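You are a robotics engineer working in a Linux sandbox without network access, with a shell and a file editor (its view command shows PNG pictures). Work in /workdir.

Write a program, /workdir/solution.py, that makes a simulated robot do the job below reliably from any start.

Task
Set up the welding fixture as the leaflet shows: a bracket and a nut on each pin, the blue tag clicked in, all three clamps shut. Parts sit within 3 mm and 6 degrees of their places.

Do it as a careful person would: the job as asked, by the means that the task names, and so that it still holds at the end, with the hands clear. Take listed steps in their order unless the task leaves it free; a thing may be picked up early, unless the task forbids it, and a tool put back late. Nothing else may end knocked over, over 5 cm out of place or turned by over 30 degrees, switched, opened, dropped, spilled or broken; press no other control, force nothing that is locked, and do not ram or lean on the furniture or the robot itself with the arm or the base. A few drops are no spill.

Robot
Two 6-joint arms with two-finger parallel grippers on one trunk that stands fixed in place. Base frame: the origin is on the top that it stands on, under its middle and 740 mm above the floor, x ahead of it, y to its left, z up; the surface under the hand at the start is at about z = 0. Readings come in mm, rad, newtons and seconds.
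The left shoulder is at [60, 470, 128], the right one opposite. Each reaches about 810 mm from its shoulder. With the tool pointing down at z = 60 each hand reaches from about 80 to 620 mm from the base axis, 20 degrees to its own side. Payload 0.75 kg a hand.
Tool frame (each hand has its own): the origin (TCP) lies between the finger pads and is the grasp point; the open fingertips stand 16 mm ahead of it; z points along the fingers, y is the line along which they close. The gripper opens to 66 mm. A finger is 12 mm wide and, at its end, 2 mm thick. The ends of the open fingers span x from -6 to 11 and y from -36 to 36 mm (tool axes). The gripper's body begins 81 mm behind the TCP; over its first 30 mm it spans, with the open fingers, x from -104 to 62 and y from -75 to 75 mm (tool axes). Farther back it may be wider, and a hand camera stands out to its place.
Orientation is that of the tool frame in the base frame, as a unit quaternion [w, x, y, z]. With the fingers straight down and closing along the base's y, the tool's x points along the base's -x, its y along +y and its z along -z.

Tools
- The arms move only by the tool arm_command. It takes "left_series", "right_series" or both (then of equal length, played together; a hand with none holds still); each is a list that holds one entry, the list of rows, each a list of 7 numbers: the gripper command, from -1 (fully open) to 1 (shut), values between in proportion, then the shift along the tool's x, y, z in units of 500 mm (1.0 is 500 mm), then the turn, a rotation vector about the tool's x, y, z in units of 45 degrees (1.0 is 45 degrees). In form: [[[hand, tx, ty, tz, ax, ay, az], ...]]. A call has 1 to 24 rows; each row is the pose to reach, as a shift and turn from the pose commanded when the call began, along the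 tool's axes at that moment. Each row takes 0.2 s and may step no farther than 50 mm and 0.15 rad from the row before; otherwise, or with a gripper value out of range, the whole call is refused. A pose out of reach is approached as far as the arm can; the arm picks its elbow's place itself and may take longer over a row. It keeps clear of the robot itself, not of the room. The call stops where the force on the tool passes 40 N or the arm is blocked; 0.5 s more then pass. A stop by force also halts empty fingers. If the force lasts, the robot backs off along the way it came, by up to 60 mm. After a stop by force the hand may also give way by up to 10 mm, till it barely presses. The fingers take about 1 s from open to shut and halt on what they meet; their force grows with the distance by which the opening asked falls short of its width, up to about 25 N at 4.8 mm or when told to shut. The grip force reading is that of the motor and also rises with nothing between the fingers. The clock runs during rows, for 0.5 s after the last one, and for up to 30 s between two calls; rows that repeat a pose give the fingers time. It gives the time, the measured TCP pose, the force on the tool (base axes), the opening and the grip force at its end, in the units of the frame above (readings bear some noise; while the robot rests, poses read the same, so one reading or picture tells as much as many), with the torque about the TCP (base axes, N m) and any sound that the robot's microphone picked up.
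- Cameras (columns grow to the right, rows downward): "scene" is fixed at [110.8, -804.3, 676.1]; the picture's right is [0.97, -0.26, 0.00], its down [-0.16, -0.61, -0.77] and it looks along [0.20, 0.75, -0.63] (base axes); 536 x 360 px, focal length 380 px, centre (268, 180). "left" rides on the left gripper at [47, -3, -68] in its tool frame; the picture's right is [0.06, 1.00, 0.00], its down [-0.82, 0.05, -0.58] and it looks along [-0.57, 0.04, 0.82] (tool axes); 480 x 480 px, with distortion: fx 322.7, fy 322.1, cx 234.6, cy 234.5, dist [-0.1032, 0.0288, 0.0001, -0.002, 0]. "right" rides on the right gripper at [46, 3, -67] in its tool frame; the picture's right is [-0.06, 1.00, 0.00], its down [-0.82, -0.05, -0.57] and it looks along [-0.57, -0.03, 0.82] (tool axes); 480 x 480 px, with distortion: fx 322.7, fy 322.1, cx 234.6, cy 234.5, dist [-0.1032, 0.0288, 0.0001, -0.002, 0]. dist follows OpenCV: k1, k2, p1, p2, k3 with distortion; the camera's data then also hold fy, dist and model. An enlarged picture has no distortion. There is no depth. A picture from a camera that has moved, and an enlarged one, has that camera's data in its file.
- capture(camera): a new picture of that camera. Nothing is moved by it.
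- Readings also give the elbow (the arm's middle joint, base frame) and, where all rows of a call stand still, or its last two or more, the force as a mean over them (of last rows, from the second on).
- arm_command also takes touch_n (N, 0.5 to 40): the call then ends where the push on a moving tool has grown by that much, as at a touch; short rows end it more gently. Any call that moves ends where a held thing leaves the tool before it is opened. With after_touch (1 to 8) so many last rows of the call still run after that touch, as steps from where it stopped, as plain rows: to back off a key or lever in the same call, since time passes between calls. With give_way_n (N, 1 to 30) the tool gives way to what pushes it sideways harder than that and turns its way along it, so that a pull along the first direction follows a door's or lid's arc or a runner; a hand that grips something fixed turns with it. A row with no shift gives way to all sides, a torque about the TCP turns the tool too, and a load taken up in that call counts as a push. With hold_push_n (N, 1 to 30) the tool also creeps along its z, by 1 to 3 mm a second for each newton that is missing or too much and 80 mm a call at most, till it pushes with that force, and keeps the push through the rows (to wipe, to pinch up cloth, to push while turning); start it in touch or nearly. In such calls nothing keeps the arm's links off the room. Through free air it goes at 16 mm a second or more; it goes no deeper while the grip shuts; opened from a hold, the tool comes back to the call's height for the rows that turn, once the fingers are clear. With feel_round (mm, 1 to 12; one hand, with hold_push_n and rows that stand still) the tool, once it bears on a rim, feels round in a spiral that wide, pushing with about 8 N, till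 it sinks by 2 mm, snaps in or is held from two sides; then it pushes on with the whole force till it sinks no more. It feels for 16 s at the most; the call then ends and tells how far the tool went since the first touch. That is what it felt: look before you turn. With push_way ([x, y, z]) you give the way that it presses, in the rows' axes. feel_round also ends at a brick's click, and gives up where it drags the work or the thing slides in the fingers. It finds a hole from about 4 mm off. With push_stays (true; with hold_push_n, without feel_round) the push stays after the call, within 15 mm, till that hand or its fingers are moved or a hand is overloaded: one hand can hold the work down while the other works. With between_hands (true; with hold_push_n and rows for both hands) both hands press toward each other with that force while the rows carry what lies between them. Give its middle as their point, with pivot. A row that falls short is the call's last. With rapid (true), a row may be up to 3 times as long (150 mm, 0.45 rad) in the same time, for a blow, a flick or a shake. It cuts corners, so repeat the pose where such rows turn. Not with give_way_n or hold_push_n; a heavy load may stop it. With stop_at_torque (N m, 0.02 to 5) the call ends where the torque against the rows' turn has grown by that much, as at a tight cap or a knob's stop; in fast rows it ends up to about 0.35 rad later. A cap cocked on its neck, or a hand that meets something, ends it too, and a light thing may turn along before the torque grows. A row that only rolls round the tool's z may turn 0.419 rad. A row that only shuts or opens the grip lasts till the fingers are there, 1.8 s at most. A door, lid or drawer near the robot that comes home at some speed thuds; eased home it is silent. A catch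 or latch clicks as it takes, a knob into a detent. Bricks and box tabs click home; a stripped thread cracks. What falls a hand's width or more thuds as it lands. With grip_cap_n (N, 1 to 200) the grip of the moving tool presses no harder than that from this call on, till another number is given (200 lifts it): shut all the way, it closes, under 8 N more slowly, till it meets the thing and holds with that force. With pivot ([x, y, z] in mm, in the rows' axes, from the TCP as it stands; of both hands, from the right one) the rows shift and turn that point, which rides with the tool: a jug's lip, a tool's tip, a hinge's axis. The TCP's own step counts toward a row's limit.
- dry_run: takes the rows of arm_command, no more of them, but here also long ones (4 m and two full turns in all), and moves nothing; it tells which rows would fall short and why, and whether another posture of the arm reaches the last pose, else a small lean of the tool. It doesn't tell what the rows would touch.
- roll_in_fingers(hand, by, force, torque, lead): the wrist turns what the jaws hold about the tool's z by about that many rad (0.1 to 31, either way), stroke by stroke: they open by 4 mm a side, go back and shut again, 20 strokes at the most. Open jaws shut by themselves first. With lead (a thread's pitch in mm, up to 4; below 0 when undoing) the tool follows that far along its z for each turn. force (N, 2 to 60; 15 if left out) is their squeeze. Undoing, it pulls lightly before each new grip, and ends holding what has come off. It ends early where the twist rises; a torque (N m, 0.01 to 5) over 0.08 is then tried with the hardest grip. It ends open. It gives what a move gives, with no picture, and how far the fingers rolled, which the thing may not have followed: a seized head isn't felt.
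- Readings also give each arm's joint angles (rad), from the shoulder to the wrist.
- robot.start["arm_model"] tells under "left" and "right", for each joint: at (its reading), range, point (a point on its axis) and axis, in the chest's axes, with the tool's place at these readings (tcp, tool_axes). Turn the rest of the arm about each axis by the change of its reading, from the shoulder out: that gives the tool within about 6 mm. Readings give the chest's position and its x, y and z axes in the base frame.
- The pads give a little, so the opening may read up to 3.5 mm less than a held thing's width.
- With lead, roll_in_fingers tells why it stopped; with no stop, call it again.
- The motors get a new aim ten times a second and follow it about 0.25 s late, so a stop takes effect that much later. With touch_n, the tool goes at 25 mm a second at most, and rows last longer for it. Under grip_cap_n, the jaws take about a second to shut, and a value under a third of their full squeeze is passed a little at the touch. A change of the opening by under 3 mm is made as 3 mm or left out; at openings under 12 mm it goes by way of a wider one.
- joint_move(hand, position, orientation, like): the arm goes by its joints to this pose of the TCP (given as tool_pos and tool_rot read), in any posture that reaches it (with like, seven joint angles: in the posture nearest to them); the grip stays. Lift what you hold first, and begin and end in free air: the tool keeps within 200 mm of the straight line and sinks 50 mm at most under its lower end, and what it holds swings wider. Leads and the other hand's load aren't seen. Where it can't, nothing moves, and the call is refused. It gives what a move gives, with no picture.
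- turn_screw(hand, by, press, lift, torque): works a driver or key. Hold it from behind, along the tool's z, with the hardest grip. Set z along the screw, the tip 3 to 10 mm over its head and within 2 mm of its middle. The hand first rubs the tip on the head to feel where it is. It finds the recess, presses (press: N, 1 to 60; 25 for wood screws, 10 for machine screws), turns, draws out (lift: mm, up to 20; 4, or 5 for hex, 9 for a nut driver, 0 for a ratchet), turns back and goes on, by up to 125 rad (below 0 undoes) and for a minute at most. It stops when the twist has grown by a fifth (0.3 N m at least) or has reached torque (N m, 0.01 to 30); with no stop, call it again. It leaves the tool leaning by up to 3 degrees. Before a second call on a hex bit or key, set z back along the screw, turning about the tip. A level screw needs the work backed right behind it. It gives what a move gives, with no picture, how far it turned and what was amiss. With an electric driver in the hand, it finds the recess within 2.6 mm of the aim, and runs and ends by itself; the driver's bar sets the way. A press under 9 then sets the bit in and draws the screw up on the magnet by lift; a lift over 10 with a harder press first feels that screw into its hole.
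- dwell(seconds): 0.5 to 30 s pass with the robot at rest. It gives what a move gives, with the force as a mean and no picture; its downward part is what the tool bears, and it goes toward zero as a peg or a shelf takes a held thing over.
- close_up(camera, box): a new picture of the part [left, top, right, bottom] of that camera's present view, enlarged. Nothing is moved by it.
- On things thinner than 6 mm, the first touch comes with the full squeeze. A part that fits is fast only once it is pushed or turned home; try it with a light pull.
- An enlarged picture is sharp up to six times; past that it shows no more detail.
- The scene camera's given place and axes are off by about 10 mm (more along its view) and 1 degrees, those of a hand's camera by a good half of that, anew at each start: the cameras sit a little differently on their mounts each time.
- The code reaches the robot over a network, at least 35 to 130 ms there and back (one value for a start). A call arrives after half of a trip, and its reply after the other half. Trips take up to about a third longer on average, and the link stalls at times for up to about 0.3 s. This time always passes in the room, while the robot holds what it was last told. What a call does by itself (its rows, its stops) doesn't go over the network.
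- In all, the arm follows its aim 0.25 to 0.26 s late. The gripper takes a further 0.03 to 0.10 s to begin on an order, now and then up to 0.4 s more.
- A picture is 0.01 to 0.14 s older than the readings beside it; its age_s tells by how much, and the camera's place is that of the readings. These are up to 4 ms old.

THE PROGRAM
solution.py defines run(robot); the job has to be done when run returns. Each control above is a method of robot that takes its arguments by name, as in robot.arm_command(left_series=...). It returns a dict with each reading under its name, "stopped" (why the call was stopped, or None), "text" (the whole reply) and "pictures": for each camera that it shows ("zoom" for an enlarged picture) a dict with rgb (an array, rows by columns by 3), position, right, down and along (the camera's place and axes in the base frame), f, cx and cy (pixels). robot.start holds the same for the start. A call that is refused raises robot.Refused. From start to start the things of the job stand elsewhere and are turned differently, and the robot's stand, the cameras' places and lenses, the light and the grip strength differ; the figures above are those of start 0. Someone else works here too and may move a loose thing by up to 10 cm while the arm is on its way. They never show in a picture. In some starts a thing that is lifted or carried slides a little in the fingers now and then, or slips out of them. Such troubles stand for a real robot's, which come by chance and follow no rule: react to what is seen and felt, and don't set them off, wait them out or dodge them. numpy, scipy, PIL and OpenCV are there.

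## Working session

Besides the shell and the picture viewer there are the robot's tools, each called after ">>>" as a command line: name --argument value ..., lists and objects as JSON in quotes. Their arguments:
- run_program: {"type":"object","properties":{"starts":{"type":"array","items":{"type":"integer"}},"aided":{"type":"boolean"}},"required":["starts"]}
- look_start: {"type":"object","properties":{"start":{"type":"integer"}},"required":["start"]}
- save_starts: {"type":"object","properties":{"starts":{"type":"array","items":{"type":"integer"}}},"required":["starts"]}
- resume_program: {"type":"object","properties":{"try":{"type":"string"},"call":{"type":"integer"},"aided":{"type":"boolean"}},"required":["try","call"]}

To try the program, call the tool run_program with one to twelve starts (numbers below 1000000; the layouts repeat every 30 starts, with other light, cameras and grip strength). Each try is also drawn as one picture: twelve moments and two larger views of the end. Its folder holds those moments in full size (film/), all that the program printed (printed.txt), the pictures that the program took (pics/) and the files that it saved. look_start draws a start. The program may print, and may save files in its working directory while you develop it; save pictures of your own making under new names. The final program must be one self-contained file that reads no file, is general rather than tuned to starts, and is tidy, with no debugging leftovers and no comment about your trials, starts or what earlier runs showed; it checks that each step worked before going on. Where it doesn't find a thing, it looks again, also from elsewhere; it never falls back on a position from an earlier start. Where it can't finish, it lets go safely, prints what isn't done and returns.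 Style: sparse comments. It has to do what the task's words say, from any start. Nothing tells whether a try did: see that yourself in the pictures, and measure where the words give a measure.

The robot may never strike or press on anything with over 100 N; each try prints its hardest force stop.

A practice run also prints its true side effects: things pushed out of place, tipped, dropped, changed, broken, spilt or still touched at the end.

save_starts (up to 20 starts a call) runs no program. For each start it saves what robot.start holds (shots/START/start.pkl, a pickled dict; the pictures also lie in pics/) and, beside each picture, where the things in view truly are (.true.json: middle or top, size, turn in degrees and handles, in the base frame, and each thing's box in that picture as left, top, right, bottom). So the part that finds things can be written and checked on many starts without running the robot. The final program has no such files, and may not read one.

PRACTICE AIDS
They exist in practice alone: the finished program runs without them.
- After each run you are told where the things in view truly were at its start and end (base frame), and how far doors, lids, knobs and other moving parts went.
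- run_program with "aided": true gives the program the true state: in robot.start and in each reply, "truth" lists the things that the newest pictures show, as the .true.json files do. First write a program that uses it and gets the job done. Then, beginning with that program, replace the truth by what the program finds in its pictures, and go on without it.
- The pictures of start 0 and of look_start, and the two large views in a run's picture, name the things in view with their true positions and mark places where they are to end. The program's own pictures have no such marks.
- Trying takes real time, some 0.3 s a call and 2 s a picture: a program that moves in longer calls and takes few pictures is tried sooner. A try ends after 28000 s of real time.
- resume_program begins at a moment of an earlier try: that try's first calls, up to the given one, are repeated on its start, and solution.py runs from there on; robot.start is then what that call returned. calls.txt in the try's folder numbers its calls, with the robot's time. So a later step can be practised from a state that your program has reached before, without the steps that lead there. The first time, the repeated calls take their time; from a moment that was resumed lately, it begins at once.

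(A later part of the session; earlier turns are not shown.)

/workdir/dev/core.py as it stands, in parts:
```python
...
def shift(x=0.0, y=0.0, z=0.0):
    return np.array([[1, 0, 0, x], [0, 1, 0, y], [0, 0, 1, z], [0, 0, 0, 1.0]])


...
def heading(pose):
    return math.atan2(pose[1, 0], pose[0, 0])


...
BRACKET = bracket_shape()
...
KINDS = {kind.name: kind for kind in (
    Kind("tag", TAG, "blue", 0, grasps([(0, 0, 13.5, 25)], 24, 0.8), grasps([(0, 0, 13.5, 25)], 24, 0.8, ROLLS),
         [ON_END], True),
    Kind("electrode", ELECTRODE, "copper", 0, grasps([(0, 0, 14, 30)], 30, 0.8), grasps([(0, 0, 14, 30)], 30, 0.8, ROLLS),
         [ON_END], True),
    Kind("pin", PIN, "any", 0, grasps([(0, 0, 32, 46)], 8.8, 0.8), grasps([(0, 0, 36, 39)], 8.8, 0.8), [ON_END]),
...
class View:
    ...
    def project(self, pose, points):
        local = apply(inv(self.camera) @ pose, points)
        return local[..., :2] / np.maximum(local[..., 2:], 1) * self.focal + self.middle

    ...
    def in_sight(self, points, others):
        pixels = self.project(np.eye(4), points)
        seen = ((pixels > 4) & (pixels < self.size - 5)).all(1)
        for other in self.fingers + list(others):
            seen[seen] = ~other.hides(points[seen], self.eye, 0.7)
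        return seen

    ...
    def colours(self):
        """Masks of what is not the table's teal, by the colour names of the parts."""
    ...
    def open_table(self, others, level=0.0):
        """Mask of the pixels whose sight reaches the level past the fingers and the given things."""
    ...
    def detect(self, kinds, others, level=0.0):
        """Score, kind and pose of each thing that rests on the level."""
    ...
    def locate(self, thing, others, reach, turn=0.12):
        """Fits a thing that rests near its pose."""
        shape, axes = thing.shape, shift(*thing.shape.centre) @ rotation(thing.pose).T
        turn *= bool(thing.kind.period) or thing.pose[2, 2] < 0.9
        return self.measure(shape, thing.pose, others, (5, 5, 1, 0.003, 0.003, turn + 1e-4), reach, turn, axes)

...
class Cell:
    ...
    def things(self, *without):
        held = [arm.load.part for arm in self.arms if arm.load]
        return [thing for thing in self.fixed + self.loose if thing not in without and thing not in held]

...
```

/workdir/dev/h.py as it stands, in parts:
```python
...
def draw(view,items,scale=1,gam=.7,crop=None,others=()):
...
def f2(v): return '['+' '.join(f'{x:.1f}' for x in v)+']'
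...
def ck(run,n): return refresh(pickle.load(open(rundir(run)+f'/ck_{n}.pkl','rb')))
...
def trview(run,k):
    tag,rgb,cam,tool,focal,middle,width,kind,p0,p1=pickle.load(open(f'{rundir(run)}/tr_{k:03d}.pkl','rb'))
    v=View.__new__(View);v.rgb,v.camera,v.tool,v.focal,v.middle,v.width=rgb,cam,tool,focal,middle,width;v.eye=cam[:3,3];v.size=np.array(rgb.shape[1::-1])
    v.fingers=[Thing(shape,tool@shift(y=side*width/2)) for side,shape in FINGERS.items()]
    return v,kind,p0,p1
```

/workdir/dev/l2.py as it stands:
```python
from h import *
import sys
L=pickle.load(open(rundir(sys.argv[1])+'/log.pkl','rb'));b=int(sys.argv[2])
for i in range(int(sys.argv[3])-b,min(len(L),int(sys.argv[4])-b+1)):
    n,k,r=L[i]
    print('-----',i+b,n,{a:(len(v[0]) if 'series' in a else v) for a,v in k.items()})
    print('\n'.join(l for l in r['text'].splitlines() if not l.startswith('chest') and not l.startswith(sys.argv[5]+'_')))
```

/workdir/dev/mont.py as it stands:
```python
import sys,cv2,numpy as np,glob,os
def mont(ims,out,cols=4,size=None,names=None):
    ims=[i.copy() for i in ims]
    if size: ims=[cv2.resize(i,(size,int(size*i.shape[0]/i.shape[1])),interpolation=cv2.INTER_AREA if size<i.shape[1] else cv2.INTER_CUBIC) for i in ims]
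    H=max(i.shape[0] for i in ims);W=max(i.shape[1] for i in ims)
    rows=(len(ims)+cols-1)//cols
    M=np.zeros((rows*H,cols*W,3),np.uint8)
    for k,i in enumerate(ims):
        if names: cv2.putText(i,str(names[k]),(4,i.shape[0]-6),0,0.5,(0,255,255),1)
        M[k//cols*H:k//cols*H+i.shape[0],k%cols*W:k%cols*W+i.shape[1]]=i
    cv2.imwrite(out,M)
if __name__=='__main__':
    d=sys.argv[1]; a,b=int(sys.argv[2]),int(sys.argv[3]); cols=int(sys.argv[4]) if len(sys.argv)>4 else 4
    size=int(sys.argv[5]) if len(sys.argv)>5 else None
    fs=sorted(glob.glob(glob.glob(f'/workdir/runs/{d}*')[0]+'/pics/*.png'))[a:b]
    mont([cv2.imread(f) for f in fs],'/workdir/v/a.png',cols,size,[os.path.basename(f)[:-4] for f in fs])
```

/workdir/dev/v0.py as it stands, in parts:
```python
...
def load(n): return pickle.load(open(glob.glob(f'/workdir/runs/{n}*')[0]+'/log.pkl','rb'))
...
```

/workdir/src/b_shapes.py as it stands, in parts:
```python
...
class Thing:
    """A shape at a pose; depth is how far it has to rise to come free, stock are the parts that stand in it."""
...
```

```bash
cd /workdir/runs; t(){ grep -v ckpt 040_start$1/trace.txt | awk -v a=$2 -v b=$3 '$1>=a && $1<=b' | cut -c1-135; echo; }; t 7 116 128; t 7 178 206; t 7 543 575; t 8 0 130; cd ../dev; python3 l2.py 040_start3 0 104 105 left | cut -c1-200;  python3 l2.py 040_start7 0 549 550 right | cut -c1-200
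```

```text
116   press 10 [-0.8 -0.3 -1.9] [-0.8 -1.0 19.5] ['heard: snap']
117 move electrode right True 0.44 17
120 #15 take electrode r [0.0 0.0 0.0 -0.0 -0.0 0.0] 223 0.00 0.00 x2.7
120 trouble: the electrode is not where it was
125 #16 search r []
125 move electrode right True 0.43 17
127 #17 take electrode r [0.4 0.3 0.5 -0.0 -0.0 0.0] 223 0.94 0.71 x2.7

178 #37 take electrode l [0.5 -0.0 0.7 -0.0 0.0 -0.0] 181 0.98 0.98 x3.7
178 move pin left True 2.0 36
180 #38 take holder l [-0.4 -0.5 0.0 0.0 -0.0 0.0] 25 1.00 1.00 x1.0
181 #39 take pin l [-0.3 0.2 0.6 -0.0 0.0 -0.0] 129 0.98 0.98 x3.2
183 #40 take pin l [-0.4 -0.1 0.3 -0.0 0.0 -0.0] 127 0.98 0.98 x2.3
185 trouble: stopped in row 4 (left hand): the force on the tool changed by as much as was asked; the commanded pose now lies on the ro
188 move pin left True 2.0 36
191 #41 take holder l [0.3 0.3 -0.0 0.0 -0.0 0.1] 9 1.00 0.00 x1.0
196 #42 take holder r [0.5 0.5 0.1 0.0 0.0 0.0] 137 0.93 1.00 x1.0
196 trouble: the pin is hard to see
197 move pin left True 2.0 36
201 #43 take holder l [-0.1 -0.3 0.0 0.0 -0.0 0.0] 26 1.00 1.00 x1.0
202 #44 take pin l [0.4 0.1 -0.1 -0.0 0.0 -0.0] 129 0.97 0.98 x3.0
204 #45 take pin l [0.2 -0.0 -0.0 -0.0 0.0 -0.0] 128 0.96 0.98 x2.4
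206   grip pin [0.5 -0.8 -0.0 -0.0 -0.0 0.0] 7.5

543 #120 take nut l [0.6 -0.9 1.0 -0.0 0.0 -0.0] 96 0.94 1.00 x4.5
543 move nut left True 1.0 17
545 #121 take holder l [0.0 -0.3 0.2 0.0 0.0 0.0] 92 0.84 1.00 x1.0
546 #122 take nut l [-0.4 0.1 0.8 -0.0 0.0 -0.1] 124 0.98 1.00 x4.8
548 #123 take nut l [-0.0 0.0 0.1 0.0 0.0 0.1] 117 0.99 1.00 x4.0
550 trouble: stopped in row 4 (left hand): the force on the tool changed by as much as was asked; the commanded pose now lies on the ro
553 move nut left True 0.88 17
556 #124 take holder l [-0.0 -0.0 -0.1 -0.0 -0.0 -0.1] 104 0.90 1.00 x1.0
557 #125 take nut l [0.0 0.1 0.1 -0.0 0.0 -0.1] 124 0.98 1.00 x4.6
559 #126 take nut l [-0.2 -0.1 -0.3 -0.0 0.0 0.2] 118 0.99 1.00 x3.8
561 trouble: stopped in row 1 (left hand): the force on the tool changed by as much as was asked; the commanded pose now lies on the ro
564 move nut left True 0.89 17
567 #127 take holder l [-0.4 -0.0 -0.1 0.0 -0.0 -0.0] 102 0.90 1.00 x1.0
568 #128 take nut l [0.2 0.2 0.3 -0.0 0.0 -0.1] 118 0.97 1.00 x4.7
570 #129 take nut l [-0.2 -0.1 0.1 -0.0 0.0 0.0] 119 0.98 1.00 x3.8
571 trouble: stopped in row 3 (left hand): the force on the tool changed by as much as was asked; the commanded pose now lies on the ro
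574 trouble: SKIP nut
574 move nut right True 0.5 0

73 #1 search l ['tag', 'electrode', 'block', 'bracket', 'holder']
73 #2 search r ['tag', 'electrode', 'block', 'bracket']
75 #3 search l ['tag', 'electrode', 'block', 'bracket']
78 #4 search r ['tag', 'electrode', 'block', 'bracket']
80 #5 search r ['tag', 'electrode', 'bracket']
83 #6 search l ['tag', 'electrode', 'bracket']
85 #7 search l ['tag', 'electrode', 'bracket']
88 #8 search r ['electrode', 'bracket']
90 #9 search r ['electrode', 'bracket']
93 #10 search l ['electrode', 'bracket']
95 #11 search l ['electrode', 'bracket']
97 #12 search l ['electrode', 'bracket']
100 #13 search r ['bracket']
102 #14 search r ['bracket']
105 #15 search l ['bracket']
107 #16 search l ['bracket']
110 #17 search l ['bracket']
114 #18 search r ['bracket']
118 #19 search l ['bracket']
119 Giving up: stopped in row 10 (left hand): the arm was blocked (hand on something outside); the commanded pose is now the measured o
121 Not done: a tag is not in its place; a electrode is not in its place; a electrode is not in its place; a electrode is not in its pl

----- 104 arm_command {'right_series': 8, 'touch_n': 15}
time: 231.5
right_tool_pos: [154.1, 70.6, 32.5]
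right_tool_rot: [-0.013, -0.595, 0.803, 0.024]
right_wrist_force: [0.4, 2.8, 2.9]
right_mean force: [0.96, 2.55, 3.33]
right_ft_torque: [-0.21, 0.03, 0.02]
right_gripper_width: 34.0
right_gripper_force: 0.1
right_joint angles: [1.379, 0.78, 0.0, 1.016, 0.054, 1.332, 0.093]
right_elbow: [108.1, -220.8, 299.0]
right joints allow a turn about the tool's z of: [2.967, -3.142]
----- 105 arm_command {'right_series': 8, 'touch_n': 15}
time: 234.2
right_tool_pos: [154.4, 72.5, 44.5]
right_tool_rot: [-0.007, -0.595, 0.803, 0.029]
right_wrist_force: [-0.1, -0.6, -0.4]
right_ft_torque: [0.12, -0.07, -0.03]
right_gripper_width: 34.0
right_gripper_force: 0.1
right_joint angles: [1.379, 0.766, 0.0, 1.002, 0.054, 1.347, 0.093]
right_elbow: [108.1, -224.0, 303.1]
right joints allow a turn about the tool's z of: [2.967, -3.142]
stopped in row 4 (right hand): the force on the tool changed by as much as was asked; the commanded pose now lies on the row's line, as far along as the tool got
----- 549 arm_command {'left_series': 6, 'touch_n': 15}
time: 847.6
left_tool_pos: [304.6, -112.4, 36.5]
left_tool_rot: [0.133, 0.487, 0.86, -0.07]
left_wrist_force: [3.5, -8.0, 9.2]
left_mean force: [1.1, -2.62, 6.6]
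left_ft_torque: [0.4, 0.24, -0.03]
left_gripper_width: 27.2
left_gripper_force: 0.0
left_joint angles: [1.19, 0.925, 0.0, 0.759, -0.061, 1.161, 0.175]
left_elbow: [162.0, 213.9, 261.0]
left joints allow a turn about the tool's z of: [3.142, -2.793]
----- 550 arm_command {'left_series': 8, 'touch_n': 15}
time: 850.7
left_tool_pos: [304.4, -113.9, 50.8]
left_tool_rot: [0.139, 0.487, 0.859, -0.076]
left_wrist_force: [0.1, 0.3, 0.1]
left_ft_torque: [-0.03, -0.07, -0.01]
left_gripper_width: 27.2
left_gripper_force: 0.0
left_joint angles: [1.192, 0.906, 0.0, 0.75, -0.058, 1.175, 0.173]
left_elbow: [161.2, 217.1, 265.9]
left joints allow a turn about the tool's z of: [3.142, -2.793]
stopped in row 4 (left hand): the force on the tool changed by as much as was asked; the commanded pose now lies on the row's line, as far along as the tool got
```

```bash
cd /workdir/dev; python3 l2.py 040_start8 0 117 121 right | grep -E "^-----|tool_pos|tool_rot|force:|elbow|stopp|joint ang" | cut -c1-200; OMP_NUM_THREADS=1 python3 - <<'EOF'
from h import *
ims=[cv2.imread(f'/workdir/runs/040_start8/tr_{k:03d}.jpg') for k in range(3,20)]
ims.append(cv2.imread(sorted(glob.glob('/workdir/runs/040_start8/film/*'))[-2]))
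mont(ims,'/workdir/v/a.png',6,300)
print(sorted(glob.glob('/workdir/runs/040_start8/film/*')))
EOF
```

```text
----- 117 arm_command {'left_series': 5}
left_tool_pos: [326.5, 618.0, 245.3]
left_tool_rot: [0.035, 0.999, -0.007, 0.014]
left_wrist_force: [-6.0, -3.7, -4.1]
left_mean force: [-6.54, -4.3, -4.56]
left_gripper_force: 0.1
left_joint angles: [-0.557, -0.171, 0.0, 1.707, 0.075, 1.62, 2.573]
left_elbow: [66.1, 474.0, 433.9]
----- 118 capture {'camera': 'left'}
----- 119 arm_command {'left_series': 24}
left_tool_pos: [337.9, 607.7, 248.3]
left_tool_rot: [0.036, 0.937, -0.346, 0.028]
left_wrist_force: [0.5, -0.4, 1.0]
left_gripper_force: 0.2
left_joint angles: [-0.518, -0.15, 0.0, 1.676, 0.089, 1.635, 1.922]
left_elbow: [72.1, 476.8, 433.7]
stopped in row 10 (left hand): the arm was blocked (hand on something outside); the commanded pose is now the measured one
----- 120 arm_command {'left_series': 24}
left_tool_pos: [269.8, 450.7, 279.8]
left_tool_rot: [0.005, 0.001, 1.0, 0.003]
left_wrist_force: [5.4, -0.8, 2.6]
left_mean force: [6.82, 0.0, 4.3]
left_gripper_force: 0.0
left_joint angles: [0.098, -0.48, 0.0, 1.855, -0.007, 1.756, 0.094]
left_elbow: [-24.8, 477.9, 421.9]
----- 121 joint_move {'hand': 'left', 'position': [267.404903810963, 450.32109664378174, 281.08407683992584], 'orientation': [np.float64(0.005522346249162378), np.float64(0.002257467087421757), np.flo
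left_tool_pos: [269.2, 449.8, 279.5]
left_tool_rot: [0.004, 0.002, 1.0, 0.001]
left_wrist_force: [2.4, 0.3, 1.8]
left_gripper_force: 0.1
left_joint angles: [0.099, -0.48, 0.0, 1.857, -0.003, 1.758, 0.094]
left_elbow: [-24.8, 477.9, 421.9]
['/workdir/runs/040_start8/film/00_0s.png', '/workdir/runs/040_start8/film/01_18s.png', '/workdir/runs/040_start8/film/02_35s.png', '/workdir/runs/040_start8/film/03_55s.png', '/workdir/runs/040_start8/film/04_80s.png', '/workdir/runs/040_start8/film/05_103s.png', '/workdir/runs/040_start8/film/06_120s.png', '/workdir/runs/040_start8/film/07_146s.png', '/workdir/runs/040_start8/film/08_179s.png', '/workdir/runs/040_start8/film/09_214s.png', '/workdir/runs/040_start8/film/10_255s.png', '/workdir/runs/040_start8/film/11_296s.png']
```

View /workdir/v/a.png

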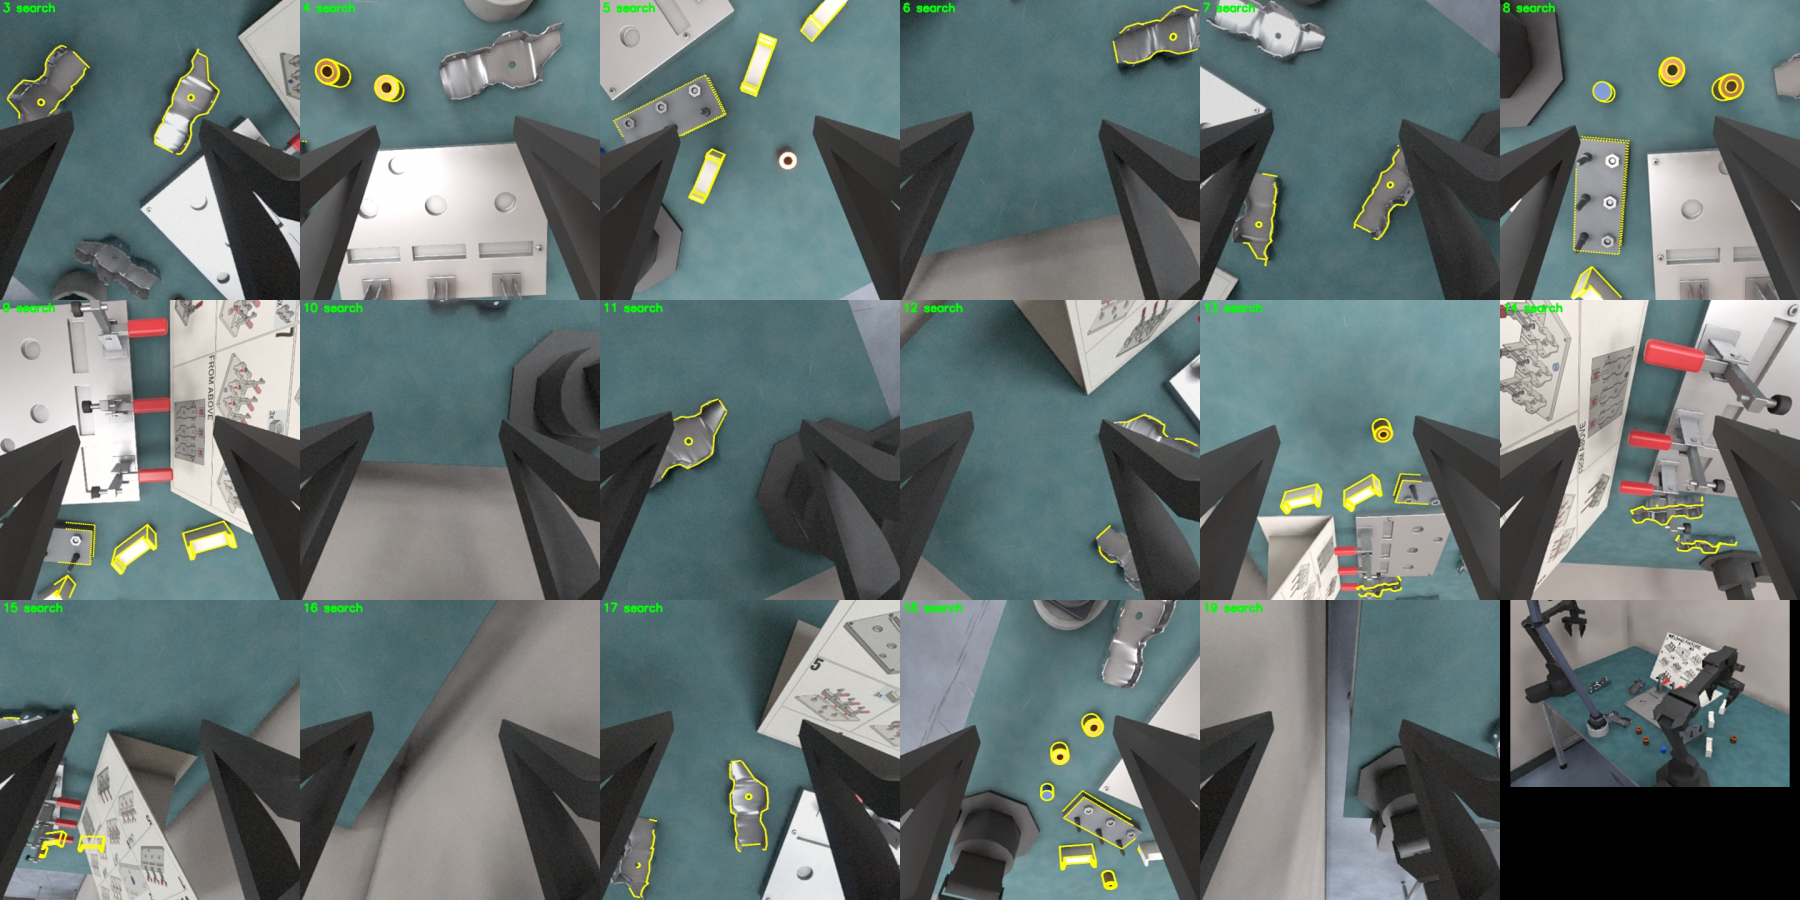

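```bash
cd /workdir/dev; ls ../shots | sort -n | tr '\n' ' '; cat > r6.py <<'EOF'
from h import *
j=ck('040_start8',sorted(int(f.split('_')[-1][:-4]) for f in glob.glob(f'/workdir/runs/040_start8/ck_*'))[0])
ims=[]
for k in (3,4,7,18):
    v,*_=trview('040_start8',k)
    for sc,kind,pose in v.detect([KINDS['bracket']],j.things()):
        f=v.locate(Thing(kind.shape,pose,kind),j.things(),8)
        print(k,round(sc,2),f2(pose[:3,3]),round(heading(pose)*57.3),f.count,round(f.share,2))
    im=draw(v,[(BRACKET,p,(0,255,0)) for _,_,p in v.detect([KINDS['bracket']],j.things())])
    ims+=[im,np.dstack([v.colours['any']*255,v.open_table(j.things())*128,v.colours['any']*0]).astype(np.uint8)]
mont(ims,'/workdir/v/a.png',4,400)
import json
ys=[]
for d in glob.glob('/workdir/shots/*/pics/*scene.true.json'):
    t=json.load(open(d));t=t if isinstance(t,list) else t.get('things',t)
    ys+=[(x['middle'][1],x['middle'][0],x['name'][:7],d.split('/')[3]) for x in t if 'middle' in x]
ys.sort();print(ys[:5],ys[-5:]);ys.sort(key=lambda e:e[1]);print(ys[:4],[y for y in ys if 'leaf' not in y[2]][-4:])
EOF
OMP_NUM_THREADS=1 python3 r6.py
```

```text
0 1 2 3 4 5 6 7 8 9 10 11 12 13 14 15 16 17 18 19 20 21 22 23 24 25 26 27 28 29 3 0.4 [318.0 237.5 0.0] -5 119 0.39
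3 0.74 [-85.5 410.4 0.0] -177 202 0.73
3 0.87 [107.6 245.5 -0.0] 23 268 0.75
3 0.58 [-195.6 114.7 0.0] 103 178 0.76
3 0.41 [237.0 181.2 0.0] -102 190 0.33
3 0.43 [-285.5 121.8 0.0] -157 92 0.51
4 0.75 [-190.2 115.5 0.0] 100 172 0.78
4 0.34 [-178.7 -20.1 0.0] -91 254 0.22
7 0.34 [-392.7 351.2 0.0] -88 126 0.19
7 0.64 [-191.5 113.5 0.0] 103 164 0.68
7 0.72 [-85.7 410.8 0.0] -177 212 0.74
7 0.63 [110.6 243.3 0.0] 23 181 0.83
18 0.37 [-395.1 -54.2 0.0] -91 236 0.18
18 0.35 [-402.5 -131.5 0.0] 49 233 0.14
18 0.36 [-395.7 -67.2 0.0] -91 252 0.13
18 0.37 [-237.9 62.7 0.0] 163 152 0.3
18 0.58 [-19.7 -234.1 0.0] -8 244 0.47
18 0.42 [-48.5 -386.1 0.0] -134 239 0.21
18 0.37 [-174.0 -18.5 0.0] -91 227 0.24
[] []
[] []
```

View /workdir/v/a.png

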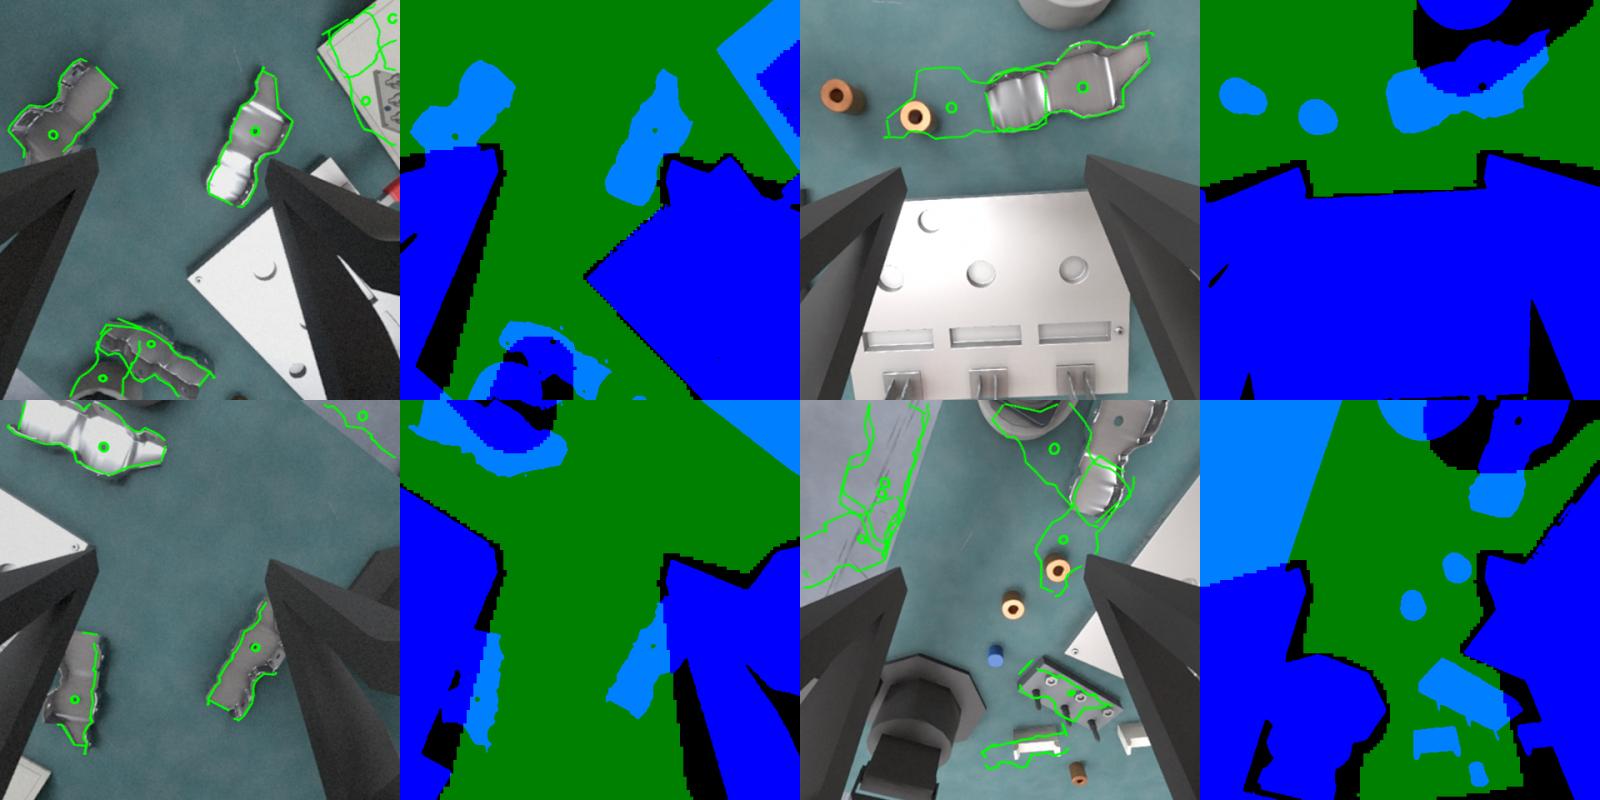

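```bash
cd /workdir/dev; cat > r6.py <<'EOF'
from h import *
ims=[]
def top(v,c,z,h=150,s=1.3):
    X,Y=np.meshgrid(np.arange(h,-h,-1/s),np.arange(h,-h,-1/s),indexing='ij')
    px=v.project(shift(*c,z),np.dstack([X,Y,X*0])).astype(np.float32)
    im=((cv2.remap(v.rgb,px,None,cv2.INTER_LINEAR)[...,::-1]/255)**.7*255).astype(np.uint8)
    for g in range(-150,151,50):
        p=int((h-g)*s);im[min(p,len(im)-1),::4]=(0,255,255);im[::4,min(p,len(im)-1)]=(0,255,255)
    return im
for s in (8,3,5,7,4,1):
    j=ck(f'040_start{s}',sorted(int(f.split('_')[-1][:-4]) for f in glob.glob(f'/workdir/runs/040_start{s}/ck_*'))[0])
    c=j.mast.pose[:2,3];n=0
    for k in range(1,20):
        try: v,*_=trview(f'040_start{s}',k)
        except Exception: continue
        if v.focal[0]<330 and v.in_sight(np.array([[c[0]-20,c[1],0]]),[])[0] and n<3: ims.append(top(v,c,0));n+=1;print(s,k,f2(v.eye-(*c,0)))
mont(ims[:8],'/workdir/v/a.png',4,390)
import json
t=json.load(open(glob.glob('/workdir/shots/8/pics/*scene*true.json')[0] if glob.glob('/workdir/shots/8/pics/*scene*true.json') else glob.glob('/workdir/shots/8/**/*true.json',recursive=True)[0]));print(str(t)[:300])
EOF
OMP_NUM_THREADS=1 python3 r6.py; ls ../shots/8 ../shots/8/*/ | head
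```

```text
8 3 [262.1 184.9 350.8]
8 4 [105.9 -70.1 291.4]
8 18 [-51.3 -78.9 339.6]
3 4 [104.2 38.6 293.1]
3 7 [39.8 -140.7 353.3]
3 9 [96.8 6.4 353.9]
7 4 [99.0 68.6 292.4]
7 7 [61.1 -111.6 350.6]
1 3 [262.0 190.3 351.2]
{'time_s': 0.0, 'things': [{'name': 'copper electrode', 'centre': [396.0, -497.0, 15.0], 'size': [30.0, 30.0, 30.0], 'yaw': 94.0, 'tilt': 0, 'foot_top_z': [0.0, 30.0], 'box': [421, 260, 436, 277]}, {'name': 'black locating pin', 'centre': [209.0, -343.0, 31.0], 'size': [12.0, 12.0, 53.0], 'yaw': -98
../shots/8:
pics
start.pkl

../shots/8/pics/:
000_left.json
000_left.png
000_left.true.json
000_right.json
000_right.png
```

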